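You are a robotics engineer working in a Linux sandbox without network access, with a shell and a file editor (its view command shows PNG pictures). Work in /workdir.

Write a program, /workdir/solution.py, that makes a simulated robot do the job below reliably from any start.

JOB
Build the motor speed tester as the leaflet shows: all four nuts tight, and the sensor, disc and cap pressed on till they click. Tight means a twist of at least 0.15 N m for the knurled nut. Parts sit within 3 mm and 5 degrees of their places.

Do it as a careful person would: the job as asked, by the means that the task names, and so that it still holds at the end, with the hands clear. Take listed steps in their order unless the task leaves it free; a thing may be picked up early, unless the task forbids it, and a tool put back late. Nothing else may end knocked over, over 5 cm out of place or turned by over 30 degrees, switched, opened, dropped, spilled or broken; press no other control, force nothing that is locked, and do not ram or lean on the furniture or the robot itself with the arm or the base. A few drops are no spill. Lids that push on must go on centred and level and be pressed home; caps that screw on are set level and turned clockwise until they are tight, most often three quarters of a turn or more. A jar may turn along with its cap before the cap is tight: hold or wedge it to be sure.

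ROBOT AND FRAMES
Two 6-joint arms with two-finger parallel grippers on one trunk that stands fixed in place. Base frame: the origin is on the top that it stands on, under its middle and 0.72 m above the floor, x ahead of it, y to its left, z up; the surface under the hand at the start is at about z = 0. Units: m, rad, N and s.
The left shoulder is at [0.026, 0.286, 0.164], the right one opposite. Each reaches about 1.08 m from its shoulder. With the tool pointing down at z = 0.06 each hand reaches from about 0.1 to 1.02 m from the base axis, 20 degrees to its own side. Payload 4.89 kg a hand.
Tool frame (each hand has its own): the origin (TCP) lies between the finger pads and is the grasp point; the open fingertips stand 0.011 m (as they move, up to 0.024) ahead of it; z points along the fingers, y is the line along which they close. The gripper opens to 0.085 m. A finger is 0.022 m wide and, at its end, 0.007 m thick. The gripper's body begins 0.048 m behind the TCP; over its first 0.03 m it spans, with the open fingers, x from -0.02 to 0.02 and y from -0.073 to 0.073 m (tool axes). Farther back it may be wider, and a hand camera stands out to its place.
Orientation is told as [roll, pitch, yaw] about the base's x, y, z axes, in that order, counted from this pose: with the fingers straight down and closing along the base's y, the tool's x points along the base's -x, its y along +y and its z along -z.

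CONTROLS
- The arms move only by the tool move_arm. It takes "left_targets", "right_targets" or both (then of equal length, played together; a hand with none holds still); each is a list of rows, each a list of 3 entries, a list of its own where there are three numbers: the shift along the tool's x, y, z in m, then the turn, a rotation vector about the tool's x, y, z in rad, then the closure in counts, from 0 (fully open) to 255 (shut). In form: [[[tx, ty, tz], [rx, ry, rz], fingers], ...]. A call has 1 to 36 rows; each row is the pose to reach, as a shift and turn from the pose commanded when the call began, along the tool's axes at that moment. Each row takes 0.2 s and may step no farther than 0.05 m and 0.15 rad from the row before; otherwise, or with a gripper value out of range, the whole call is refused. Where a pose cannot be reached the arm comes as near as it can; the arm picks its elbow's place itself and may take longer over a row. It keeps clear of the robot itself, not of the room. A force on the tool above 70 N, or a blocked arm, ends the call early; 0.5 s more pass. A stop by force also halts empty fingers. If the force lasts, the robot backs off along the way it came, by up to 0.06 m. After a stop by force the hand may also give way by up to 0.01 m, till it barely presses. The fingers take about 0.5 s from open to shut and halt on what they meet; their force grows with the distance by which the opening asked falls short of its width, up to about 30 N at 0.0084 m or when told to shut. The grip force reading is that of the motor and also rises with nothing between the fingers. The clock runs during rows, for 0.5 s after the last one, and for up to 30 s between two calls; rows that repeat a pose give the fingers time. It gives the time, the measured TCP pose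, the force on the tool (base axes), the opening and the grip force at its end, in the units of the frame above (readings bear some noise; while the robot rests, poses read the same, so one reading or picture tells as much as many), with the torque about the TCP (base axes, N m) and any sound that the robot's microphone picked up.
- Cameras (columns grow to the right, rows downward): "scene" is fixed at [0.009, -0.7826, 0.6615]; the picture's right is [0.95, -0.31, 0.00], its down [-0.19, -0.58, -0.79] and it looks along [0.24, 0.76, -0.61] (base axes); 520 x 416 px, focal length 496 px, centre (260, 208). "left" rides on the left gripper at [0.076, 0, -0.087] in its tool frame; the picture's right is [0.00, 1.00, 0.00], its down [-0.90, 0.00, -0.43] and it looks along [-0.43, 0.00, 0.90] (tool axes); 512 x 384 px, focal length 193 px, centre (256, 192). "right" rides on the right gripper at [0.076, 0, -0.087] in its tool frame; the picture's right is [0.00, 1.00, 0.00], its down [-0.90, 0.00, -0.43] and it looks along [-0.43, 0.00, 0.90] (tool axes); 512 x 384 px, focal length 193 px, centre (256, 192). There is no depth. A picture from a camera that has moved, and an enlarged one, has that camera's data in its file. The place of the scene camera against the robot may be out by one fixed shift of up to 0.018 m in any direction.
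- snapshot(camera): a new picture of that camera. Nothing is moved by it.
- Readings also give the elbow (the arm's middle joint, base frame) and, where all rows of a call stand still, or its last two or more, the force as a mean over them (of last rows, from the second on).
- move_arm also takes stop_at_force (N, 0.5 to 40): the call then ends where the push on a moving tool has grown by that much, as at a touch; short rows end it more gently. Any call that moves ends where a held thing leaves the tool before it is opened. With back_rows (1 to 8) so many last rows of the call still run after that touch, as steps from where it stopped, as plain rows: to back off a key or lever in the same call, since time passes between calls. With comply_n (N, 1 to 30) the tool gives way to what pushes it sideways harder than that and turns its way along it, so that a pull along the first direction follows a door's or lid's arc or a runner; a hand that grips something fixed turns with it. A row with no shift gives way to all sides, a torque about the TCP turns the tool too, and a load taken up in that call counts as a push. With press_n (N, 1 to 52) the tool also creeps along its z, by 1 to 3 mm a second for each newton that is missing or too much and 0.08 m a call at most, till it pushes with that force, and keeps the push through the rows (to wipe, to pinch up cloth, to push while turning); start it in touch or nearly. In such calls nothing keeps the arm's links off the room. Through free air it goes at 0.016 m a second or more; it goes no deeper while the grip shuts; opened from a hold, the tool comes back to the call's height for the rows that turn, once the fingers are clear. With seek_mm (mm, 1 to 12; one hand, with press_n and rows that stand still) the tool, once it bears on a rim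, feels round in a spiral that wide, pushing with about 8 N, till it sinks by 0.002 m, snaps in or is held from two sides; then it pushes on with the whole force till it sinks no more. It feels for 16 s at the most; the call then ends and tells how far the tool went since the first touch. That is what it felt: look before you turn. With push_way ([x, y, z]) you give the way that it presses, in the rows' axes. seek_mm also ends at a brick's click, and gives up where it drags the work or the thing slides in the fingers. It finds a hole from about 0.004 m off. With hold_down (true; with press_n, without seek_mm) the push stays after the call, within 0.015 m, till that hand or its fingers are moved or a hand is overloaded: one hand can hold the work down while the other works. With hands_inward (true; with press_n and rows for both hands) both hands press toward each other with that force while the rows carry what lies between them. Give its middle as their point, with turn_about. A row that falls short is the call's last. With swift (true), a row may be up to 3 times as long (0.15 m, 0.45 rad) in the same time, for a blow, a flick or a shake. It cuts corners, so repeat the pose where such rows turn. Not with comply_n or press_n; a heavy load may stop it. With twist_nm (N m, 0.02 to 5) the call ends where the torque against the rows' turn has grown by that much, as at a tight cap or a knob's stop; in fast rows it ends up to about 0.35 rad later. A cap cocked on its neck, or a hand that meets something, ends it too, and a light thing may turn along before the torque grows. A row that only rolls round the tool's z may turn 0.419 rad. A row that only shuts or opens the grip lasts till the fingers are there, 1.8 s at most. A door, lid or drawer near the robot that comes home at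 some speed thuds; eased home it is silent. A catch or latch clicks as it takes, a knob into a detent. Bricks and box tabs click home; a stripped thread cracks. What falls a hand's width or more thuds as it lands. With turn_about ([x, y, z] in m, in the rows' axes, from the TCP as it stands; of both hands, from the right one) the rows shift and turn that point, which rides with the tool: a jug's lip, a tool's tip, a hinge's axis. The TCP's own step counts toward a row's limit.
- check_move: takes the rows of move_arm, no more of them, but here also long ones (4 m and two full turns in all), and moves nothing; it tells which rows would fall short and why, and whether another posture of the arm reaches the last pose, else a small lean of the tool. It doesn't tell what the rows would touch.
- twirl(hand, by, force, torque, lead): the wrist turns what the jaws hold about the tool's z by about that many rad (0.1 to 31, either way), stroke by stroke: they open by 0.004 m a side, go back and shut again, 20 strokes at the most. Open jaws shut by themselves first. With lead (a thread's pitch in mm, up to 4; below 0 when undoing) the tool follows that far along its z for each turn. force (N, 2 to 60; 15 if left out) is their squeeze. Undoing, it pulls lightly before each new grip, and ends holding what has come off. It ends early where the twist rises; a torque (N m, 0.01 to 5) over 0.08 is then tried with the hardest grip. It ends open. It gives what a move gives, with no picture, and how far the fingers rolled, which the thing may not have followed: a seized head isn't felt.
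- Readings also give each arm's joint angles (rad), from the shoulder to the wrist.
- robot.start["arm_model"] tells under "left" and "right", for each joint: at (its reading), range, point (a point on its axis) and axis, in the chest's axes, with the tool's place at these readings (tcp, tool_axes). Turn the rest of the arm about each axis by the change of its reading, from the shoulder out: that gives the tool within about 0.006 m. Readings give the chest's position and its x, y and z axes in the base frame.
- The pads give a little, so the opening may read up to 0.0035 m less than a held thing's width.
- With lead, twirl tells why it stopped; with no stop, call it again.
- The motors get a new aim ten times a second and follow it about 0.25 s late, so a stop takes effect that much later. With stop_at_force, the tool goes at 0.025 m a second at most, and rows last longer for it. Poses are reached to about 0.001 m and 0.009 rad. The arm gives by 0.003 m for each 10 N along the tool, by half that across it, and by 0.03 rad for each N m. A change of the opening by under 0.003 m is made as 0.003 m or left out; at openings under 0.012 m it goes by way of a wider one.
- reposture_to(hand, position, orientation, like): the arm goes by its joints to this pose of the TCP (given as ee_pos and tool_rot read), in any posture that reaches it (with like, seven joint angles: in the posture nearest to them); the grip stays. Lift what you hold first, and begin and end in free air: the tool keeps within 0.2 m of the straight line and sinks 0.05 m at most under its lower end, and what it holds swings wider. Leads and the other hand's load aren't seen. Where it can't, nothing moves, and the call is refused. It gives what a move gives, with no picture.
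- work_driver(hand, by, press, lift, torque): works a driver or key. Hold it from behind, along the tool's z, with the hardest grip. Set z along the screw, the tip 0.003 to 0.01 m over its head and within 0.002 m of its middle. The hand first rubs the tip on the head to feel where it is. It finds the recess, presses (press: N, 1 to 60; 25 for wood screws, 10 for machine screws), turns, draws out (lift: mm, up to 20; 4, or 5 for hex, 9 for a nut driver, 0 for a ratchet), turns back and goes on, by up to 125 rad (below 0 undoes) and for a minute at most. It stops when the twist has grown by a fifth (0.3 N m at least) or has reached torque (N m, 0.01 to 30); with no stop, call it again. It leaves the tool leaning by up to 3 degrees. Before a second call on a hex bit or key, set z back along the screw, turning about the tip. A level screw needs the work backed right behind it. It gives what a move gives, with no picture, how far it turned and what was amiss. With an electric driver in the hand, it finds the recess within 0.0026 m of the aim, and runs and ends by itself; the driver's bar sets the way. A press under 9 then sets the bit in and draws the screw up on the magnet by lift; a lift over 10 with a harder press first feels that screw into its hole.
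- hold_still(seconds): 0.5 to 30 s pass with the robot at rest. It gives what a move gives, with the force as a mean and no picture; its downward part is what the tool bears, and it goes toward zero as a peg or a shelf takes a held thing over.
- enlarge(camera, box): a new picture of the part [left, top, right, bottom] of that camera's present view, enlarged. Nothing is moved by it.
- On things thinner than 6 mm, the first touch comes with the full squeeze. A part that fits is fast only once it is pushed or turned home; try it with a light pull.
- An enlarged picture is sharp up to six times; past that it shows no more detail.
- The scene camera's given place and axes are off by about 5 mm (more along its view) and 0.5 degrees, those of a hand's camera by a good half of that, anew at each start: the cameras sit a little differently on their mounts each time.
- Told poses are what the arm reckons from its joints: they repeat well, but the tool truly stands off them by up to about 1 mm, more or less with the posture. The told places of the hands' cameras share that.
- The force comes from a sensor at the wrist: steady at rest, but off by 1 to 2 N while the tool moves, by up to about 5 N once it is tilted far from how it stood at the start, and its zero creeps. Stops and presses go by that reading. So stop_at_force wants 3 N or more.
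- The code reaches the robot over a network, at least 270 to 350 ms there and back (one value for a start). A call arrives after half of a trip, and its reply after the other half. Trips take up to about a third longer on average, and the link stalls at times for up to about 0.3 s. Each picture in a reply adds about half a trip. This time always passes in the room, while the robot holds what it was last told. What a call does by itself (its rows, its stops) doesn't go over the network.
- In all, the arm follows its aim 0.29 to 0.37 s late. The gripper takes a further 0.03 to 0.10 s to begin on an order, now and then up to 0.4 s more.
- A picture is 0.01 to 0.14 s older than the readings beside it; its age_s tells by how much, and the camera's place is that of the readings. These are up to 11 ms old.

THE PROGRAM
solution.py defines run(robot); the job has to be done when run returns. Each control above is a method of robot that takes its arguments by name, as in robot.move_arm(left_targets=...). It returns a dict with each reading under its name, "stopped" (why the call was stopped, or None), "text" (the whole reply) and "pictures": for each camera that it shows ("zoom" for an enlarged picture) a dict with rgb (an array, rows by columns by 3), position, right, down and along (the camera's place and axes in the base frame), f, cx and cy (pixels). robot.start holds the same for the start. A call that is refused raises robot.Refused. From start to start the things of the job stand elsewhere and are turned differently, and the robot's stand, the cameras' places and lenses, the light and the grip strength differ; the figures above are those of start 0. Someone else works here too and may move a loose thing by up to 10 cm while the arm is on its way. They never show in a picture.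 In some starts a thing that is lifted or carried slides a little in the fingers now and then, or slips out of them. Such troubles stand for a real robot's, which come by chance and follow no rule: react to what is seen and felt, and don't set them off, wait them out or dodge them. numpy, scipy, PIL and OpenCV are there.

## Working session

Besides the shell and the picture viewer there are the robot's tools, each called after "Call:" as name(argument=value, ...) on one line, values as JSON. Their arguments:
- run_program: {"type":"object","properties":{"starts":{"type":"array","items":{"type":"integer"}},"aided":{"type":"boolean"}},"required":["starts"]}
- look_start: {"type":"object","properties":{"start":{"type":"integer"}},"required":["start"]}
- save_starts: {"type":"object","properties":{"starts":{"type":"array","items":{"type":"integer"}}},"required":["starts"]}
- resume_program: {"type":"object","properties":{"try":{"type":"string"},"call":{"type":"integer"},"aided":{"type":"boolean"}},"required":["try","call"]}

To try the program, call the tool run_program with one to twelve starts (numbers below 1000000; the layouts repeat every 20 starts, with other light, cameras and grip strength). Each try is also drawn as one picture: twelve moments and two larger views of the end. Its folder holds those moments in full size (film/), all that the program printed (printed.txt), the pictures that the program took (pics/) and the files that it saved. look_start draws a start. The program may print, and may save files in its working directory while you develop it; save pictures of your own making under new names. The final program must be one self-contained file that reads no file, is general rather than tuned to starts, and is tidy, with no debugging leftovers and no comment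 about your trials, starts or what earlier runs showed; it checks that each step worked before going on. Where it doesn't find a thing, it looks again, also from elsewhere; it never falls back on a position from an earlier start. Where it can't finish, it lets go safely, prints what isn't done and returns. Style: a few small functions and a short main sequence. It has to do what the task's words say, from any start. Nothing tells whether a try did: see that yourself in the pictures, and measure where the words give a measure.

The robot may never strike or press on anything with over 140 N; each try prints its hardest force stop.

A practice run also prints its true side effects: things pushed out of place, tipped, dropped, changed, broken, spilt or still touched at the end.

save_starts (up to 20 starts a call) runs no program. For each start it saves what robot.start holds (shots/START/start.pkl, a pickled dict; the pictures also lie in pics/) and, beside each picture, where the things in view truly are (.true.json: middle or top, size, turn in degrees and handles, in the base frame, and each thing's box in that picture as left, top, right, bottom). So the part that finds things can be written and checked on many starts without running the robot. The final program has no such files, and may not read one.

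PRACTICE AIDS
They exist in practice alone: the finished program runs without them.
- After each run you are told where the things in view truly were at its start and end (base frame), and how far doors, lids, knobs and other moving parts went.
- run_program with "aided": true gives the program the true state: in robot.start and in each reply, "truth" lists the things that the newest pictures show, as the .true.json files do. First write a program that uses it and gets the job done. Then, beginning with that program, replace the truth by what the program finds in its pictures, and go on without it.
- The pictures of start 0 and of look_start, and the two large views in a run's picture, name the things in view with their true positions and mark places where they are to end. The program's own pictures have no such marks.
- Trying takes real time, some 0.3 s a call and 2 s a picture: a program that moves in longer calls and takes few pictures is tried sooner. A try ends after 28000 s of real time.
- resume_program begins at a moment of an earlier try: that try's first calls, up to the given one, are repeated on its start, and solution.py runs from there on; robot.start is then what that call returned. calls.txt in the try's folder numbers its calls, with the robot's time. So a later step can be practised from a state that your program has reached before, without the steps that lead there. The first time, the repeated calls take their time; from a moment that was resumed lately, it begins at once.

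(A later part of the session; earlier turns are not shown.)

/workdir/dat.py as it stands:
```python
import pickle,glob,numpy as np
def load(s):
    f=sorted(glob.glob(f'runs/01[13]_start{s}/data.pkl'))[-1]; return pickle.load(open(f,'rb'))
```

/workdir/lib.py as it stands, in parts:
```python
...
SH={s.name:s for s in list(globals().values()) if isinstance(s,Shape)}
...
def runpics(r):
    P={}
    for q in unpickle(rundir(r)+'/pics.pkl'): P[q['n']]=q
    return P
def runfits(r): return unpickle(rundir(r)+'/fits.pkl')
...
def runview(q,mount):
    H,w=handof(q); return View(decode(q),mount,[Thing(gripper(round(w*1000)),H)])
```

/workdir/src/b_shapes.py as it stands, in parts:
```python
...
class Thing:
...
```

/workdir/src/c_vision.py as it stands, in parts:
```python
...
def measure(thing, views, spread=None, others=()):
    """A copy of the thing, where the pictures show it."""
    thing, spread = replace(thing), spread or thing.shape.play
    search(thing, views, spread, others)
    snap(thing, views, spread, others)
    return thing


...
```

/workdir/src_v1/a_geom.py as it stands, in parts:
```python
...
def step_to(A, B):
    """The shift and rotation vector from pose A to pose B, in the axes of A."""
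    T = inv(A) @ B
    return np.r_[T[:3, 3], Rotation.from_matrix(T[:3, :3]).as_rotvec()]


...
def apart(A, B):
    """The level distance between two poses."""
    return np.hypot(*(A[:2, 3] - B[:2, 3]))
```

```bash
cd /workdir && cat tab2.py map.py lib.py ed.py see.py lg.py; ls runs; ls pics | head -50; nproc
```

```text
from lib import *
import json,os
def truth(l):
    T=[]
    for s in (l,l+20):
        for f in glob.glob(f'shots/{s}/pics/*.true.json'):
            for t in json.load(open(f))['things']:
                if not any(u['name']==t['name'] and np.linalg.norm(np.subtract(u['centre'],t['centre']))<0.01 for u in T): T.append(t)
    if l<18:
        for t in load(40+l)['truth']:
            if t['name'] in NAMES and sum(u['name']==t['name'] for u in T)<(4 if t['name'] in('square post','knurled nut') else 1) and not any(u['name']==t['name'] and np.linalg.norm(np.subtract(u['centre'],t['centre']))<0.01 for u in T): T.append(t)
    return T
if __name__=='__main__':
  for l in range(20):
    T=truth(l); yc=.5 if l in(1,5,6,10,12,14,19) else -.1
    ax=np.array([.06,.42 if yc>0 else -.42]); out=[]
    for t in T:
        if t['name'] not in NAMES: continue
        P=pose(*t['centre'][:2],0,np.radians(t['yaw']))
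        pts=moved(P,[(x/1000,y/1000,0) for x,y in STUDS])[:,:2] if t['name']=='steel base' else P[None,:2,3]
        r=np.hypot(*(pts-ax).T); r2=np.hypot(*(pts-ax*[1,-1]).T).min()
        b=np.degrees(np.arctan2(*(P[:2,3]-ax)[::-1]))
        if t['name']=='steel base': out.insert(0,f"BASE({t['centre'][0]},{t['centre'][1]},{t['yaw']:.0f}) r{r.min():.2f}-{r.max():.2f}")
        elif r.min()<.26 or r.max()>.75: out.append(f"{t['name'].split()[-1]} r{r.min():.3f}@{b:.0f} y{t['yaw']:.0f}")
        if r2<.25 and t['foot_top_z'][1]>.05: out.append(f"IDLE {t['name']} {r2:.2f}")
    print(l,yc,sum(t['name'] in NAMES for t in T),' | '.join(out))
  print({(t['name'],t['foot_top_z'][1]) for l in range(20) for t in truth(l) if t['name'] not in NAMES})
# map.py l l l : top view of layouts
from lib import *
from tab2 import truth
ims=[]
for l in map(int,sys.argv[1:]):
    yc=.5 if l in(1,5,6,10,12,14,19) else -.1
    im=np.full((400,480,3),255,np.uint8); S=500
    px=lambda p:np.int32(np.c_[240-(np.reshape(p,(-1,2))[:,1]-yc)*S,370-np.reshape(p,(-1,2))[:,0]*S])
    for ax in (.06,.42),(.06,-.42):
        for r in .076,.215,.25: cv2.circle(im,tuple(map(int,px(ax)[0])),int(r*S),(180,180,180))
    for t in truth(l):
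        P=pose(*t['centre'][:2],0,np.radians(t['yaw'])); sx,sy=np.array(t['size'][:2])/2
        c=(0,0,0) if t['name'] in NAMES else (150,150,255)
        cv2.polylines(im,[px(moved(P,np.c_[oblong(sx,sy),np.zeros(4)])[:,:2])],True,c)
        if t['name'] in NAMES and 'post' not in t['name']: cv2.putText(im,t['name'].split()[-1][:3],tuple(map(int,px(t['centre'][:2])[0])),0,.35,(200,0,0))
        if t['name']=='steel base':
            for q in px(moved(P,[(x/1000,y/1000,0) for x,y in STUDS])[:,:2]): cv2.circle(im,tuple(map(int,q)),2,(0,0,255),-1)
    cv2.putText(im,str(l),(5,20),0,.7,(0,0,0)); ims.append(im)
tile(ims,3)
import glob
for _f in sorted(glob.glob('/workdir/src/[a-y]_*.py')): exec(compile(open(_f).read(),_f,'exec'))
from dat import load
import pickle,time,sys
np.set_printoptions(precision=4,suppress=True,linewidth=170)
def hand_of(pic):
    C=np.eye(4); C[:3]=np.transpose([pic[k] for k in("right","down","along","position")])
    M=np.eye(4); a=np.arctan2(.43,.9); M[:3]=np.array([[0,1,0],[np.cos(a),0,np.sin(a)],[np.sin(a),0,-np.cos(a)],[-.076,0,.087]]).T
    return C@inv(M)
def mkview(pic,mount=None,w=85): return View(pic,np.zeros(6) if mount is None else mount,[Thing(gripper(w),hand_of(pic))])
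NAMES={'steel base':BASE,'top plate':PLATE,'square post':POST,'test motor':MOTOR,'speed sensor':SENSOR,'striped disc':DISC,'shaft cap':CAP,'knurled nut':NUT}
def show(view,things,scale=1):
    im=np.uint8(view.colour[...,::-1]).copy(); im[view.clear<.5]=im[view.clear<.5]//2+np.uint8([60,0,0])
    im=cv2.resize(im,None,fx=scale,fy=scale)
    for t in things:
        vis=view.visible(t)
        for (u,v),s in zip(view.pixels(moved(t.pose,t.shape.edges)),vis):
            if s: cv2.circle(im,(int(u*scale*8-4),int(v*scale*8-4)),8,(0,0,255),-1,cv2.LINE_AA,3)
    return im
def tile(ims,n,name='pics/g.png'):
    H=max(i.shape[0] for i in ims);W=max(i.shape[1] for i in ims); ims=[np.pad(i,((0,H-i.shape[0]),(0,W-i.shape[1]),(0,0))) for i in ims]
    while len(ims)%n: ims.append(ims[0]*0)
    cv2.imwrite(name,np.vstack([np.hstack(ims[i:i+n]) for i in range(0,len(ims),n)]))
class FakeRobot:
    def __init__(s,n): s.start=pickle.load(open(f'/workdir/shots/{n%20}/start.pkl','rb'))
def armview(pic,mount,arm,w=85):
    H=hand_of(pic); v=View(pic,mount); v.mask([Thing(gripper(w),H)]+(arm.body(H) if arm.posture(H) else [])); return v
SH={s.name:s for s in list(globals().values()) if isinstance(s,Shape)}
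def unpickle(f):
    out=[]
    try:
        with open(f,'rb') as h:
            while True: out.append(pickle.load(h))
    except (EOFError,FileNotFoundError): return out
def rundir(r): return sorted(glob.glob(f'/workdir/runs/*{r}') or glob.glob(f'/workdir/runs/*_start{r}'))[-1]
def runpics(r):
    P={}
    for q in unpickle(rundir(r)+'/pics.pkl'): P[q['n']]=q
    return P
def runfits(r): return unpickle(rundir(r)+'/fits.pkl')
def decode(q): return dict(q,rgb=cv2.imdecode(q['rgb'],1)[...,::-1].copy())
def handof(q):
    h=q['hand']; side=min(('left','right'),key=lambda s:np.linalg.norm(np.subtract(h[s+'_ee_pos'],q['position'])))
    return pose(*h[side+'_ee_pos'],*h[side+'_tool_rot'][::-1]),h[side+'_opening']
def runview(q,mount):
    H,w=handof(q); return View(decode(q),mount,[Thing(gripper(round(w*1000)),H)])
def sub(f,a,b,n=1):
    f='/workdir/'+f; s=open(f).read(); assert a in s,(f,a); open(f,'w').write(s.replace(a,b) if n==0 else s.replace(a,b,n))
def between(f,a,b,new):
    f='/workdir/'+f; s=open(f).read(); i=s.index(a); j=s.index(b,i+1) if b else len(s); open(f,'w').write(s[:i]+new+s[j:])
# see.py run ncols n n n ...  (n followed by r = raw)
from lib import *
r=sys.argv[1]; P=runpics(r); F=runfits(r); ims=[]
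for a in sys.argv[3:]:
    n=int(a.rstrip('r')); fs=[f for f in F if n in f['n']] if a[-1]!='r' else []
    v=runview(P[n],fs[0]['mount'] if fs else np.zeros(6)); im=decode(P[n])['rgb'][...,::-1].copy()
    for f in fs:
        t=Thing(SH[f['name']],f['pose']); vis=v.visible(t,[Thing(SH[o],p) for o,p in f['others'] if o in SH])
        for (x,y),s in zip(v.pixels(moved(t.pose,t.shape.edges)),vis):
            if s: cv2.circle(im,(int(x*8-4),int(y*8-4)),8,(0,0,255) if t.shape is not CAP else (0,255,0),-1,cv2.LINE_AA,3)
    cv2.putText(im,a,(3,14),0,.5,(0,255,255)); ims.append(im)
tile(ims,int(sys.argv[2]))
# lg.py run from to : compact log
import sys,re,glob
d=sorted(glob.glob(f'/workdir/runs/*{sys.argv[1]}') or glob.glob(f'/workdir/runs/*_start{sys.argv[1]}'))[-1]
a,b=int(sys.argv[2]),int(sys.argv[3]); n=0
for l in open(d+'/log.txt'):
    m=re.match(r'\[(\d+)\]',l)
    if m: n=int(m[1])
    if a<=n<=b:
        l=re.sub(r"\| (right|left) joints allow[^|]*",'',l.rstrip()); l=re.sub(r" cpu=\d+|'(right|left)_targets': |move_arm |ee_pos: |tool_|wrist_|; the commanded pose now lies on the row's line, as far along as the tool got| \((right|left) hand\)|'",'',l)
        l=l.replace('the force on the tool changed by as much as was asked','TOUCH').replace(', ',',').replace(' | ','|').replace('[0.','[.').replace(',0.',',.').replace('-0.','-.')  if not l.startswith('##') else l
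        print(l[:420])
002_start1
003_start7
004_start7
005_start7
006_start1
007_start27
007_start7
008_start2
009_start7
011_start40
011_start41
011_start42
011_start43
011_start44
011_start45
011_start46
011_start47
011_start48
011_start49
012_start41
012_start45
012_start48
013_start41
013_start45
013_start46
013_start48
013_start50
013_start51
013_start52
013_start53
013_start54
013_start55
013_start56
013_start57
014_start27
014_start7
015_start13
015_start7
016_start7
017_start13
017_start31
017_start7
018_start25
018_start27
018_start31
018_start32
018_start33
fit_b.png
fit_d.png
fit_n.png
fit_p.png
fit_q.png
fit_s.png
g.png
g1.png
m0.png
m12.png
m16.png
m4.png
m8.png
2
```

```bash
cd /workdir && python3 map.py 1 6 10 5
```

```text
(no output)
```

View /workdir/pics/g.png

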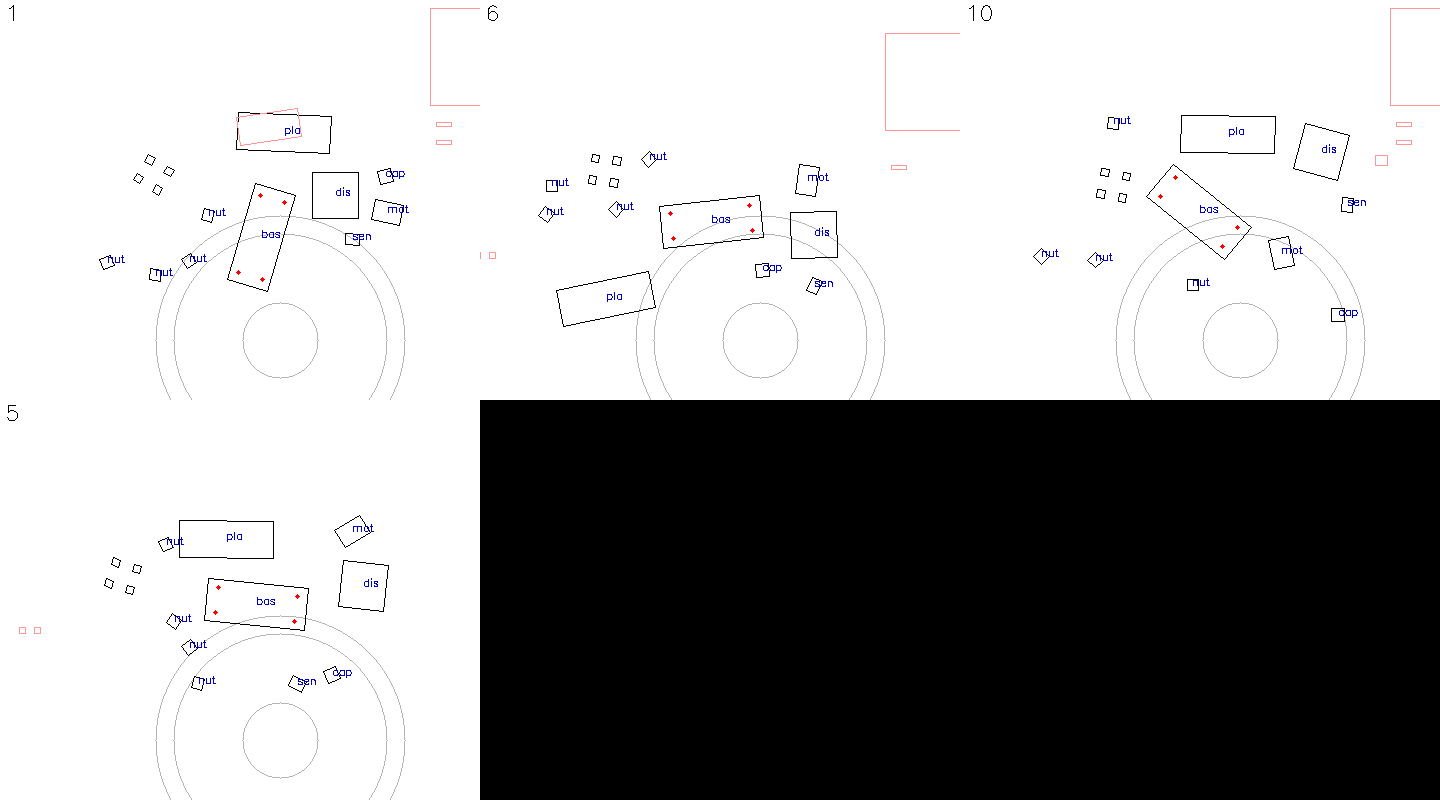

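```bash
cd /workdir && python3 tab2.py; ls runs/018_start33 runs/018_start33/film; cat runs/018_start33/printed.txt | head; cat shots/1/pics/000_scene.true.json | head -60
```

```text
0 -0.1 14 BASE(0.167,0.124,106) r0.47-0.64 | IDLE steel base 0.23 | cap r0.161@56 y-91
1 0.5 14 BASE(0.265,0.457,-16) r0.13-0.29 | sensor r0.248@-36 y178 | nut r0.241@49 y34
2 -0.1 14 BASE(0.252,-0.086,129) r0.34-0.44 | disc r0.237@15 y4
3 -0.1 14 BASE(0.219,-0.085,-77) r0.29-0.45 | sensor r0.174@-20 y178
4 -0.1 14 BASE(0.175,-0.154,174) r0.25-0.34 | disc r0.210@33 y-180 | cap r0.131@59 y-24
5 0.5 14 BASE(0.331,0.467,-96) r0.24-0.33 | sensor r0.117@-17 y153 | cap r0.166@-39 y-67 | nut r0.199@55 y-107 | nut r0.259@44 y38
6 0.5 14 BASE(0.296,0.517,-84) r0.22-0.31 | sensor r0.153@-45 y68 | disc r0.236@-27 y-89 | cap r0.139@-2 y96
7 -0.1 14 BASE(0.362,-0.123,-92) r0.35-0.50 | cap r0.232@52 y92
8 -0.1 14 BASE(0.376,-0.126,-88) r0.36-0.50 | disc r0.181@27 y44
9 -0.1 14 BASE(0.351,-0.13,-74) r0.36-0.47 | plate r0.758@62 y172 | disc r0.211@11 y169 | cap r0.179@54 y20
10 0.5 14 BASE(0.316,0.502,51) r0.19-0.35 | motor r0.193@-26 y102 | nut r0.145@41 y180 | cap r0.202@-76 y-87
11 -0.1 14 BASE(0.19,-0.117,-2) r0.29-0.39 | disc r0.255@36 y-10
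12 0.5 14 BASE(0.365,0.519,-85) r0.29-0.37 | motor r0.187@-20 y161 | disc r0.128@-83 y87 | nut r0.236@36 y-100 | nut r0.171@13 y27 | nut r0.220@51 y-129
13 -0.1 14 BASE(0.328,-0.113,-108) r0.32-0.49
14 0.5 14 BASE(0.353,0.487,87) r0.26-0.35 | sensor r0.130@-57 y-84 | disc r0.253@-28 y-98 | nut r0.195@20 y48 | nut r0.203@42 y33
15 -0.1 14 BASE(0.338,-0.129,-67) r0.35-0.46 | motor r0.230@71 y158 | cap r0.139@-6 y-68
16 -0.1 14 BASE(0.228,-0.086,72) r0.29-0.46 | disc r0.252@32 y-167 | cap r0.202@61 y-32
17 -0.1 14 BASE(0.313,-0.152,174) r0.30-0.44 | disc r0.202@23 y142
18 -0.1 14 BASE(0.351,-0.091,-95) r0.36-0.52 | disc r0.173@43 y49
19 0.5 14 BASE(0.341,0.613,-100) r0.27-0.42 | motor r0.173@-10 y-152 | nut r0.157@34 y109
{('orange banana plug', 0.011), ('fuse block', 0.009), ('control board leaflet', 0.265), ('relay', 0.025), ('motor driver', 0.023), ('plate rest', 0.012), ('peg board', 0.026), ('speed tester leaflet', 0.265), ('fuse', 0.03)}
runs/018_start33:
calls.txt
film
film.png
fits.pkl
log.txt
pics
pics.pkl
printed.txt
solution.py
state_110.z
state_131.z
state_156.z
state_181.z
state_206.z
state_230.z
state_255.z
state_26.z
state_275.z
state_296.z
state_318.z
state_48.z
state_68.z
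state_88.z

runs/018_start33/film:
00_0s.png
01_30s.png
02_75s.png
03_111s.png
04_142s.png
05_182s.png
06_245s.png
07_305s.png
08_494s.png
09_756s.png
10_1068s.png
11_1269s.png
nut the fingers did not close on the nut
{"time_s": 0.0, "things": [{"name": "steel base", "centre": [0.265, 0.457, 0.06], "size": [0.2, 0.084, 0.12], "yaw": -16.0, "tilt": 0, "foot_top_z": [0.0, 0.12], "box": [230, 131, 345, 240]}, {"name": "square post", "centre": [0.383, 0.703, 0.053], "size": [0.015, 0.015, 0.09], "yaw": -121.0, "tilt": 0, "foot_top_z": [0.008, 0.098], "box": [164, 263, 185, 302]}, {"name": "square post", "centre": [0.42, 0.68, 0.053], "size": [0.015, 0.015, 0.09], "yaw": -121.0, "tilt": 0, "foot_top_z": [0.008, 0.098], "box": [148, 245, 168, 284]}, {"name": "square post", "centre": [0.36, 0.665, 0.053], "size": [0.015, 0.015, 0.09], "yaw": -121.0, "tilt": 0, "foot_top_z": [0.008, 0.098], "box": [188, 246, 206, 286]}, {"name": "square post", "centre": [0.397, 0.642, 0.053], "size": [0.015, 0.015, 0.09], "yaw": -121.0, "tilt": 0, "foot_top_z": [0.008, 0.098], "box": [171, 229, 190, 269]}, {"name": "top plate", "centre": [0.474, 0.412, 0.019], "size": [0.188, 0.074, 0.015], "yaw": 87.0, "tilt": 0, "foot_top_z": [0.012, 0.027], "box": [152, 120, 225, 198]}, {"name": "test motor", "centre": [0.315, 0.205, 0.059], "size": [0.04, 0.058, 0.118], "yaw": -12.0, "tilt": 0, "foot_top_z": [0.0, 0.118], "box": [285, 64, 305, 115]}, {"name": "speed sensor", "centre": [0.261, 0.275, 0.01], "size": [0.022, 0.028, 0.02], "yaw": 178.0, "tilt": 0, "foot_top_z": [0.0, 0.02], "box": [304, 124, 318, 140]}, {"name": "striped disc", "centre": [0.349, 0.309, 0.009], "size": [0.092, 0.092, 0.018], "yaw": -91.0, "tilt": 0, "foot_top_z": [0.0, 0.018], "box": [243, 123, 287, 155]}, {"name": "shaft cap", "centre":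 [0.387, 0.209, 0.01], "size": [0.026, 0.026, 0.019], "yaw": -166.0, "tilt": 0, "foot_top_z": [0.0, 0.019], "box": [256, 95, 268, 109]}, {"name": "knurled nut", "centre": [0.19, 0.669, 0.007], "size": [0.022, 0.022, 0.014], "yaw": -8.0, "tilt": 0, "foot_top_z": [0.0, 0.014], "box": [292, 301, 306, 316]}, {"name": "knurled nut", "centre": [0.215, 0.766, 0.007], "size": [0.022, 0.022, 0.014], "yaw": 110.0, "tilt": 0, "foot_top_z": [0.0, 0.014], "box": [260, 353, 275, 369]}, {"name": "knurled nut", "centre": [0.218, 0.602, 0.007], "size": [0.022, 0.022, 0.014], "yaw": 34.0, "tilt": 0, "foot_top_z": [0.0, 0.014], "box": [286, 263, 299, 277]}, {"name": "knurled nut", "centre": [0.309, 0.564, 0.007], "size": [0.022, 0.022, 0.014], "yaw": -15.0, "tilt": 0, "foot_top_z": [0.0, 0.014], "box": [241, 233, 254, 246]}, {"name": "control board leaflet", "centre": [0.626, -0.09, 0.133], "size": [0.42, 0.193, 0.265], "yaw": -90.0, "tilt": 0, "foot_top_z": [0.0, 0.265], "box": [139, 0, 251, 68]}, {"name": "plate rest", "centre": [0.486, 0.442, 0.006], "size": [0.122, 0.056, 0.012], "yaw": -82.0, "tilt": 0, "foot_top_z": [0.0, 0.012], "box": [157, 144, 199, 197]}]}
```

```bash
cd /workdir && for r in 33 27 31; do echo == $r; grep -A2 -E '^\[[0-9]+\] twirl' runs/018_start$r/log.txt | grep -v '^--' | grep -v '^\[' | sed -E 's/time: [0-9.]+ \| //; s/ee_pos.*opening/opening/' | cut -c1-330 | head -$([ $r = 33 ] && echo 26 || echo 0); grep -E '^## (M fit|PRESSED|STEP)' runs/018_start$r/log.txt | cut -c1-140; done
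```

```text
== 33
    opening: 0.0324 | grip_force: 0.1 | fingers rolled: 18.326 | strokes: 7
## TWIRLED [0.5, 2.1, 3.2, 9.7, 5.1, 2353.2]
    opening: 0.0324 | grip_force: 0.0 | fingers rolled: 15.708 | strokes: 6
## TWIRLED [0.5, 1.4, 0.5, 15.1, 7.0, 2358.2]
    opening: 0.0324 | grip_force: 0.0 | fingers rolled: 3.927 | strokes: 4 | stopped: the twist at the wrist rose to the torque asked for
## TWIRLED [1.7, -1.1, -0.3, 5.3, 2.6, -684.0]
    opening: 0.032 | grip_force: 0.1 | fingers rolled: 18.5 | strokes: 7
## TWIRLED [0.8, 1.3, 0.9, -6.0, -5.2, 1394.6]
    opening: 0.032 | grip_force: 0.1 | fingers rolled: 15.708 | strokes: 6
## TWIRLED [0.7, 1.7, -2.2, -13.8, -6.4, 1393.6]
    opening: 0.032 | grip_force: 0.1 | fingers rolled: 3.491 | strokes: 4 | stopped: the twist at the wrist rose to the torque asked for
## TWIRLED [0.5, -0.0, -2.3, -0.7, 15.9, -2534.5]
    opening: 0.0324 | grip_force: 0.0 | fingers rolled: 18.151 | strokes: 7
## TWIRLED [0.8, 0.3, 2.7, 15.8, 1.3, 1741.1]
    opening: 0.0324 | grip_force: 0.0 | fingers rolled: 15.708 | strokes: 6
## TWIRLED [1.6, 0.2, 0.1, -13.9, -0.0, 1747.2]
    opening: 0.0324 | grip_force: 0.1 | fingers rolled: 3.927 | strokes: 4 | stopped: the twist at the wrist rose to the torque asked for
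## TWIRLED [1.7, -1.4, -1.0, -1.2, 4.4, -1605.0]
    opening: 0.0324 | grip_force: 0.0 | fingers rolled: 18.326 | strokes: 7
## TWIRLED [0.7, 1.7, 1.8, -15.0, -1.3, 1829.2]
    opening: 0.032 | grip_force: 0.2 | fingers rolled: 15.708 | strokes: 6
## TWIRLED [0.7, 2.4, -1.5, -4.7, -10.9, 1838.3]
    opening: 0.032 | grip_force: 0.1 | fingers rolled: 3.927 | strokes: 4 | stopped: the twist at the wrist rose to the torque asked for
## TWIRLED [1.5, 1.0, -2.7, -0.4, -3.0, -1287.9]
## STEP 1 post after call 26 t 63.0
## M fit [48] <post [327.4, -198.3, 13.5] yaw-108.5 tilt0.0 s0.82> d [0.3, -0.6, 0.0] [0.0, 0.0, -0.9]
## STEP 2 post after call 48 t 119.0
## M fit [68] <post [281.0, -183.0, 14.2] yaw-17.4 tilt0.0 s0.96> d [0.4, 0.4, 0.0] [0.0, 0.0, 0.2]
## STEP 3 post after call 68 t 156.9
## M fit [88] <post [377.0, -45.5, 14.6] yaw-107.5 tilt0.0 s0.94> d [-0.4, 0.3, 0.0] [0.0, 0.0, 0.2]
## STEP 4 post after call 88 t 198.1
## M fit [110] <post [327.9, -30.7, 14.4] yaw-107.4 tilt0.0 s1.00> d [0.6, -0.6, 0.0] [0.0, 0.0, 0.2]
## STEP 5 top plate after call 110 t 244.4
## M fit [131] <top plate [327.9, -114.9, 103.8] yaw-107.7 tilt0.0 s0.94> d [-0.0, -0.0, 0.0] [0.0, 0.0, 0.0]
## STEP 6 nut after call 131 t 280.6
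## M fit [156] <nut [328.1, -199.1, 111.5] yaw-2.7 tilt0.0 s0.90> d [0.7, 0.2, 0.0] [0.0, 0.0, 0.0]
## STEP 7 nut after call 156 t 473.8
## M fit [181] <nut [278.2, -183.7, 111.6] yaw-48.3 tilt0.0 s0.88> d [0.6, 0.7, 0.0] [0.0, 0.0, -0.0]
## STEP 8 nut after call 181 t 665.7
## M fit [206] <nut [376.2, -47.1, 111.5] yaw-48.3 tilt0.0 s0.83> d [0.4, 0.5, 0.0] [0.0, 0.0, -0.0]
## STEP 9 nut after call 206 t 858.7
## STEP 9 nut after call 230 t 911.0
## M fit [255] <nut [326.4, -31.3, 112.0] yaw-32.6 tilt0.0 s0.81> d [0.7, 0.3, 0.0] [0.0, 0.0, 0.0]
## STEP 10 motor after call 255 t 1108.3
## M fit [275] <motor [325.6, -115.4, 40.8] yaw-107.9 tilt0.0 s0.88> d [0.3, 0.2, 0.0] [0.0, 0.0, -0.4]
## STEP 11 sensor after call 275 t 1148.2
## PRESSED sensor [-0.2, 0.1, -0.5, -0.0, -2.0, 1.7] ['snap']
## M fit [296] <sensor [337.0, -78.1, 104.8] yaw71.6 tilt0.0 s1.00> d [-0.2, -0.0, 0.0] [0.0, 0.0, -0.8]
## STEP 12 disc after call 296 t 1186.3
## PRESSED disc [-0.1, -0.1, -3.0, 1.1, -1.3, 6.7] ['snap']
## M fit [318] <disc [325.2, -115.5, 128.8] yaw-108.0 tilt0.0 s1.00> d [0.2, -0.3, 0.0] [0.0, 0.0, -0.1]
## STEP 13 cap after call 318 t 1229.5
## PRESSED cap [0.7, -0.9, -4.0, 1.0, -1.7, 2.1] ['snap']
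## M fit [339] <cap [324.9, -115.0, 146.6] yaw102.0 tilt0.0 s1.00> d [0.5, 0.1, 0.0] [0.0, 0.0, 0.0]
== 27
## STEP 1 post after call 26 t 59.4
## M fit [48] <post [383.3, -204.1, 13.5] yaw86.5 tilt0.0 s0.82> d [0.1, 0.3, 0.0] [0.0, 0.0, -1.6]
## STEP 2 post after call 48 t 113.0
## M fit [70] <post [332.9, -202.4, 13.5] yaw-2.5 tilt0.0 s1.00> d [-0.7, 0.2, 0.0] [0.0, 0.0, -0.6]
## STEP 3 post after call 70 t 156.8
## M fit [92] <post [388.9, -44.6, 14.1] yaw87.7 tilt0.0 s0.96> d [-0.1, 0.2, 0.0] [0.0, 0.0, -0.4]
## STEP 4 post after call 92 t 203.4
## M fit [112] <post [338.8, -42.6, 14.4] yaw88.2 tilt0.0 s0.96> d [0.2, 0.1, 0.0] [0.0, 0.0, 0.1]
## STEP 5 top plate after call 112 t 239.3
## M fit [133] <top plate [361.7, -123.2, 103.3] yaw88.2 tilt0.0 s0.96> d [-0.1, -0.0, 0.0] [0.0, 0.0, -0.0]
## STEP 6 nut after call 133 t 273.4
## M fit [158] <nut [384.2, -204.6, 111.3] yaw-46.9 tilt0.0 s0.75> d [0.7, -0.2, 0.0] [0.0, 0.0, -0.0]
## STEP 7 nut after call 158 t 463.9
## M fit [183] <nut [332.4, -202.9, 111.3] yaw-77.5 tilt0.0 s0.85> d [0.7, 0.3, 0.0] [0.0, 0.0, -0.0]
## STEP 8 nut after call 183 t 655.9
## M fit [208] <nut [389.0, -44.6, 111.6] yaw27.6 tilt0.0 s0.81> d [-0.4, -0.5, 0.0] [0.0, 0.0, 0.0]
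## STEP 9 nut after call 208 t 848.7
## M fit [233] <nut [337.0, -43.2, 111.4] yaw73.3 tilt0.0 s0.83> d [-0.8, -0.4, 0.0] [0.0, 0.0, 0.0]
## STEP 10 motor after call 233 t 1042.0
## STEP 10 motor after call 276 t 1189.0
## M fit [305] <motor [358.4, -127.8, 40.3] yaw87.3 tilt0.0 s0.80> d [-0.3, 0.2, 0.0] [0.0, 0.0, 0.1]
## STEP 11 sensor after call 305 t 1261.8
## PRESSED sensor [0.1, -0.3, 0.8, -1.0, 0.0, -1.4] ['snap']
## M fit [326] <sensor [356.8, -166.2, 104.1] yaw86.6 tilt0.0 s1.00> d [-0.1, 0.0, 0.0] [0.0, 0.0, -0.6]
## STEP 12 disc after call 326 t 1295.9
## PRESSED disc [-0.0, -0.6, -1.7, -3.5, -0.3, -1.5] ['snap']
## M fit [348] <disc [358.5, -127.5, 128.3] yaw87.4 tilt0.0 s1.00> d [-0.1, 0.0, 0.0] [0.0, 0.0, 0.1]
## STEP 13 cap after call 348 t 1338.4
## STEP 13 cap after call 369 t 1381.7
## PRESSED cap [0.6, 0.1, -1.9, -4.0, -5.0, 4.4] ['snap']
## M fit [390] <cap [358.7, -127.5, 146.1] yaw27.4 tilt0.0 s1.00> d [0.2, 0.0, 0.0] [0.0, 0.0, 0.0]
== 31
## STEP 1 post after call 26 t 62.0
## M fit [46] <post [271.5, -93.1, 14.0] yaw88.3 tilt0.0 s0.98> d [-0.1, -0.8, 0.0] [0.0, 0.0, -0.2]
## STEP 2 post after call 46 t 108.7
## M fit [66] <post [270.5, -143.0, 14.2] yaw87.9 tilt0.0 s0.80> d [0.3, -0.9, 0.0] [0.0, 0.0, -0.1]
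## STEP 3 post after call 66 t 146.6
## M fit [88] <post [111.9, -87.1, 14.2] yaw-2.2 tilt0.0 s1.00> d [0.4, 0.7, 0.0] [0.0, 0.0, -0.3]
## STEP 4 post after call 88 t 194.0
## M fit [110] <post [109.4, -138.2, 14.2] yaw-1.7 tilt0.0 s0.98> d [-0.3, -0.6, 0.0] [0.0, 0.0, 0.3]
## STEP 5 top plate after call 110 t 243.2
## M fit [131] <top plate [190.0, -116.1, 103.5] yaw-1.7 tilt0.0 s0.96> d [-0.1, -0.0, 0.0] [0.0, 0.0, 0.0]
## STEP 6 nut after call 131 t 281.0
## M fit [156] <nut [271.8, -93.9, 111.6] yaw-2.3 tilt0.0 s0.92> d [0.2, 0.3, 0.0] [0.0, 0.0, 0.0]
## STEP 7 nut after call 156 t 469.0
## M fit [181] <nut [269.5, -144.9, 111.5] yaw-2.5 tilt0.0 s0.94> d [0.1, 0.2, 0.0] [0.0, 0.0, 0.0]
## STEP 8 nut after call 181 t 683.3
## M fit [206] <nut [111.1, -88.1, 111.8] yaw-62.4 tilt0.0 s0.92> d [-0.2, 0.3, 0.0] [0.0, 0.0, -0.0]
## STEP 9 nut after call 206 t 872.0
## M fit [231] <nut [108.7, -140.5, 111.5] yaw-1.5 tilt0.0 s0.98> d [0.0, 0.4, 0.0] [0.0, 0.0, 0.0]
## STEP 10 motor after call 231 t 1061.3
## M fit [251] <motor [189.0, -118.7, 40.5] yaw-1.6 tilt0.0 s0.88> d [-0.1, -0.4, 0.0] [0.0, 0.0, -0.2]
## STEP 11 sensor after call 251 t 1101.6
## PRESSED sensor [-0.0, -0.2, 0.1, -2.0, -1.0, 4.5] ['snap']
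## M fit [272] <sensor [150.3, -116.9, 104.5] yaw-1.4 tilt0.0 s1.00> d [-0.1, -0.1, 0.0] [0.0, 0.0, 0.1]
## STEP 12 disc after call 272 t 1139.6
## PRESSED disc [0.4, 0.1, -2.1, 0.2, -0.7, -5.1] ['snap']
## M fit [294] <disc [189.3, -118.6, 128.6] yaw-2.0 tilt0.0 s1.00> d [0.1, -0.1, 0.0] [0.0, 0.0, -0.4]
## STEP 13 cap after call 294 t 1178.8
## PRESSED cap [0.7, 0.7, -2.9, -1.4, 1.4, 3.3] ['snap']
## M fit [315] <cap [189.2, -118.2, 146.8] yaw-17.0 tilt0.0 s0.94> d [-0.2, 0.4, 0.0] [0.0, 0.0, 0.0]
```

```bash
cd /workdir && python3 lg.py 018_start33 146 156; python3 see.py 018_start33 4 48 110 131 156 275 296 318 339 >/dev/null; python3 lg.py 018_start32 0 1000 | grep -n -B12 -A8 'left the tool' | cut -c1-300
```

```text
[146] {2 rows last [-.0,-.0,.0168] [.0,.0,-.0] 255,stop_at_force: 8} <fit/lower/straight>
    time: 309.0|[.327,-.1975,.1444]|rot: [.006,-.002,.215]|force: [-.9,.6,.9]|torque: [-.06,-.08,.02]|opening: 0.0216|grip_force: 37.5|stopped in row 1: TOUCH
## LEFT nut [0.7, 0.6, 6.0, 6.3, -0.4, 1.0]
[147] twirl {hand: right,by: 31,torque: 0.25,lead: 1.0} <fit/fit/tighten>
    time: 371.6|[.3274,-.1973,.1416]|rot: [.005,-.007,-2.407]|force: [.0,.7,.0]|mean force: [-.04,.61,.31]|torque: [-.1,-.01,.0]|opening: 0.0324|grip_force: 0.1|fingers rolled: 18.326|strokes: 7
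## TWIRLED [0.5, 2.1, 3.2, 9.7, 5.1, 2353.2]
[148] {2 rows last [-.0007,.0012,.0] [.005,.007,.0] 255} <fit/tighten/straight>
    time: 373.1|[.3273,-.1975,.1417]|rot: [.001,.002,-2.407]|force: [-.6,5.1,.3]|torque: [-.06,.06,.01]|opening: 0.0212|grip_force: 37.6 
[149] twirl {hand: right,by: 31,torque: 0.25,lead: 1.0} <fit/fit/tighten>
    time: 432.7|[.3281,-.1974,.1389]|rot: [.007,-.011,-2.402]|force: [-.1,.4,.1]|mean force: [-.16,.45,.14]|torque: [-.04,-.02,.0]|opening: 0.0324|grip_force: 0.0|fingers rolled: 15.708|strokes: 6
## TWIRLED [0.5, 1.4, 0.5, 15.1, 7.0, 2358.2]
[150] {2 rows last [-.0012,.0006,.0] [.007,.011,.0] 255} <fit/tighten/straight>
    time: 434.2|[.3277,-.1977,.1394]|rot: [.003,.005,-2.4]|force: [1.7,3.4,.2]|torque: [-.14,-.03,.0]|opening: 0.0212|grip_force: 37.7 
[151] twirl {hand: right,by: 31,torque: 0.25,lead: 1.0} <fit/fit/tighten>
    time: 468.2|[.3278,-.1976,.1381]|rot: [.005,.003,.839]|force: [.0,.6,.1]|mean force: [-.02,.54,.21]|torque: [-.09,-.01,.0]|opening: 0.0324|grip_force: 0.0|fingers rolled: 3.927|strokes: 4|stopped: the twist at the wrist rose to the torque asked for
## TWIRLED [1.7, -1.1, -0.3, 5.3, 2.6, -684.0]
[152] {2 rows last [.0,.0,.0] [.0,-.0,-.0] 134} <fit/let_go/set_fingers>
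    time: 469.8|[.3278,-.1976,.1381]|rot: [.005,.003,.839]|force: [.0,.5,-.1]|mean force: [-.04,.51,.17]|torque: [-.07,-.01,.0]|opening: 0.0403|grip_force: 0.1 
[153] {3 rows last [.0,.0,-.06] [.0,-.0,-.0] 134} <fit/let_go/straight>
    time: 471.4|[.3277,-.1979,.1983]|rot: [.005,.003,.839]|force: [-.1,1.0,-.6]|torque: [-.15,-.01,-.01]|opening: 0.0403|grip_force: 0.0 
[154] {6 rows last [-.0511,-.0343,.0193] [.004,-.004,.577] 134} <fit/go/travel>
    time: 473.8|[.388,-.1829,.179]|rot: [.003,.0,.258]|force: [-.5,.6,.2]|torque: [-.1,-.07,-.01]|opening: 0.0403|grip_force: 0.0 
[155] enlarge {camera: right,box: [217,0,489,249]} <follow_tester/spot/look>
## M follow_tester [155] <top plate [327.8, -115.4, 103.5] yaw-107.7 tilt0.0 s0.98> d [0.7, -0.2, -0.1] [0.0, 0.0, 0.1]
[156] enlarge {camera: right,box: [213,83,298,152]} <fit/spot/look>
## M fit [156] <nut [328.1, -199.1, 111.5] yaw-2.7 tilt0.0 s0.90> d [0.7, 0.2, 0.0] [0.0, 0.0, 0.0]
## STEP 7 nut after call 156 t 473.8
357-    time: 354.4|[.1505,.8148,.0719]|rot: [-.002,.002,1.838]|force: [.0,.0,.3]|torque: [.0,.0,.04]|opening: 0.0364|grip_force: 0.1 
358-[176] enlarge {camera: left,box: [214,166,299,230]} <pick/spot/look>
359-## M pick [176] <nut [150.5, 815.2, 0.0] yaw-45.0 tilt0.0 s1.00> d [0.1, -0.0, 0.0] [0.0, 0.0, 0.0]
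360-[177] {2 rows last [-.0,-.0,.01] [-.0,-.0,.001] 147} <fetch/pick/straight>
361-    time: 356.2|[.1502,.8148,.0618]|rot: [-.002,.002,1.838]|force: [-.2,.1,.6]|torque: [.0,-.02,.04]|opening: 0.0364|grip_force: 0.0 
362-[178] {2 rows last [-.0001,-.0,.035] [-.0,-.0,.001] 147,stop_at_force: 6} <fetch/pick/straight>
363-    time: 358.6|[.1505,.8148,.0271]|rot: [-.002,.002,1.838]|force: [.0,.0,.3]|torque: [.01,.01,.02]|opening: 0.0364|grip_force: 0.1 
364-[179] {2 rows last [.0,.0,.0] [-.0,-.0,.0] 255} <fetch/pick/set_fingers>
365-    time: 360.3|[.1506,.8148,.0272]|rot: [-.002,.0,1.829]|force: [.0,.2,.5]|mean force: [.01,.07,.54]|torque: [-.01,-.02,.03]|opening: 0.0216|grip_force: 41.9 
366-[180] {2 rows last [-.0001,.0,-.0249] [-.0,-.001,.0] 255,stop_at_force: 15} <fetch/pick/straight>
367-    time: 362.4|[.1504,.8151,.0518]|rot: [-.002,.002,1.829]|force: [.0,.0,.0]|torque: [-.02,.02,.0]|opening: 0.0216|grip_force: 41.8 
368-[181] {3 rows last [.0,-.0,-.055] [-.0,-.0,-.001] 255} <fetch/pick/straight>
369:    time: 363.9|[.1505,.8151,.1066]|rot: [-.002,.002,1.829]|force: [.1,.1,-.1]|torque: [.0,.02,.0]|opening: 0.0|grip_force: 29.7|stopped in row 3: the held thing left the tool; the commanded pose is now the measured one
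370-## FAILED the nut did not come along
371-[182] {2 rows last [.0,.0,-.0] [.0,-.0,.0] 165} <recover/set_fingers>
372-    time: 365.4|[.1505,.8152,.1065]|rot: [-.002,.002,1.829]|force: [-.1,-.1,.0]|mean force: [.03,-.04,-.02]|torque: [.02,-.02,.0]|opening: 0.03|grip_force: 0.2 
373-[183] {3 rows last [-.0,.0,-.05] [.0,-.0,.0] 165,stop_at_force: 20} <recover/straight>
374-    time: 368.4|[.1504,.8145,.1563]|rot: [-.002,.0,1.829]|force: [-.1,.1,.2]|torque: [.0,.0,-.01]|opening: 0.03|grip_force: 0.0 
375-[184] {21 rows last [.6133,.0078,-.124] [-.167,.128,1.823] 165} <look_round/go/travel>
376-    time: 373.7|[.2987,.2199,.2813]|rot: [.004,.176,-.003]|force: [.0,-.2,.9]|torque: [.03,-.01,-.01]|opening: 0.03|grip_force: 0.1 
377-[185] snapshot {camera: left} <take_stock/look_round/look>
```

View /workdir/pics/g.png

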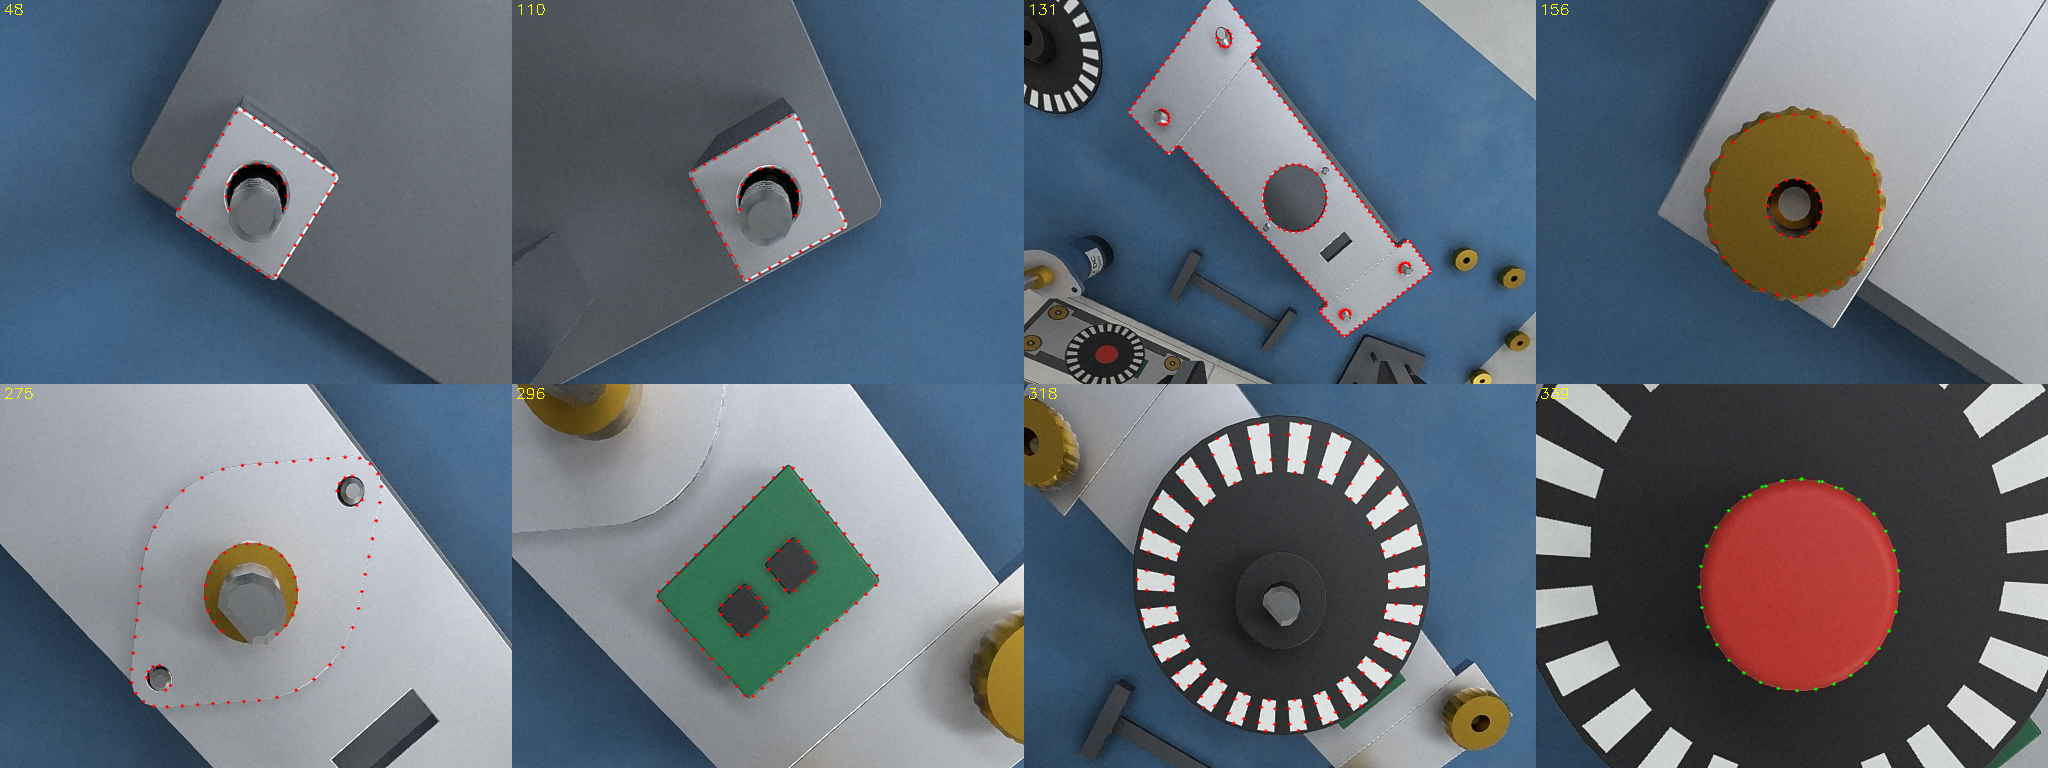

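```bash
cd /workdir && cat > t26.py <<'E'
from lib import *
for r in '018_start33','018_start27','018_start31':
    P=runpics(r); out=[]
    for f in runfits(r):
        if f['who']=='spot' and f['spread'] and f['spread'][0]==0.003 and f['before'][2,3]>0.01 and f['pose'][0,3]>0 and len(f['n'])==1:
            if not any(o=='base' for o,p in f['others']): continue
            b=[p for o,p in f['others'] if o=='base'][0]
            if apart(b,f['pose'])>0.1: continue
            v=runview(P[f['n'][0]],f['mount']); s=SH[f['name']]
            t=measure(Thing(s,f['before']),[v],(0.004,0.004,0.01,0,0,min(.3,s.period/2)),[Thing(SH[o],p) for o,p in f['others'] if o in SH])
            d=step_to(f['before'],t.pose); out.append(f"{s.name[:5]} {(d[:3]*1000).round(1)} {np.degrees(d[5]):.1f} s{t.score:.2f}")
    print(r); print('\n'.join(out))
E
python3 t26.py
```

```text
018_start33
post [ 0.4 -0.8  3.1] 0.1 s1.00
post [0.3 0.3 2.1] -0.4 s0.96
post [-0.1  0.1  2.7] -0.1 s0.98
post [ 0.8 -0.7  2. ] 0.2 s1.00
top p [-0.  -0.   0.1] 0.0 s0.94
nut [-0.1 -0.   7.2] 0.0 s0.77
nut [ 0.5 -0.   6.6] -0.0 s0.88
nut [ 0.2 -0.3  6.7] -0.0 s0.90
nut [ 0.6 -0.3  5.6] 0.0 s0.85
motor [0.3 0.1 0.6] -0.4 s0.88
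senso [-0.2 -0.  -0.2] -0.8 s1.00
disc [ 0.2 -0.3 -0.3] -0.1 s1.00
cap [ 0.5  0.1 -0. ] 0.0 s1.00
018_start27
post [-0.   0.6  3.1] -0.5 s0.98
post [-0.9  0.1  2.3] 0.0 s0.98
post [-0.2  0.5  2.3] -0.3 s0.98
post [0.1 0.2 1.5] 0.1 s0.96
top p [-0.1 -0.  -0. ] -0.0 s0.96
nut [ 0.2 -0.9  6.2] -0.0 s0.85
nut [ 0.7 -0.5  5.7] -0.0 s0.77
nut [-1.1 -0.5  5.6] 0.0 s0.77
nut [-1.3  0.1  6.1] 0.0 s0.85
motor [-0.3  0.2  0.6] 0.1 s0.84
senso [-0.1 -0.  -0.1] -0.6 s1.00
disc [-0.1  0.  -0.1] 0.1 s1.00
cap [0.1 0.  0.3] 0.0 s1.00
018_start31
post [-0.2 -0.6  2.2] -0.3 s0.98
post [ 0.2 -0.7  1.9] -0.2 s0.96
post [0.3 0.7 1.1] -0.3 s1.00
post [-0.4 -0.7  1.2] 0.3 s0.98
top p [-0.1 -0.  -0. ] 0.0 s0.96
nut [-0.4  0.1  6.8] 0.0 s0.90
nut [-0.4  0.1  6.3] 0.0 s0.88
nut [ 0.1 -0.2  6.5] -0.0 s0.75
nut [-0.4  0.2  6.4] 0.0 s0.81
motor [-0.2 -0.5  1.2] -0.2 s0.95
senso [-0.1 -0.1 -0.1] 0.1 s1.00
disc [ 0.1 -0.1  0. ] -0.4 s1.00
cap [-0.2  0.4  0.1] 0.0 s0.94
```

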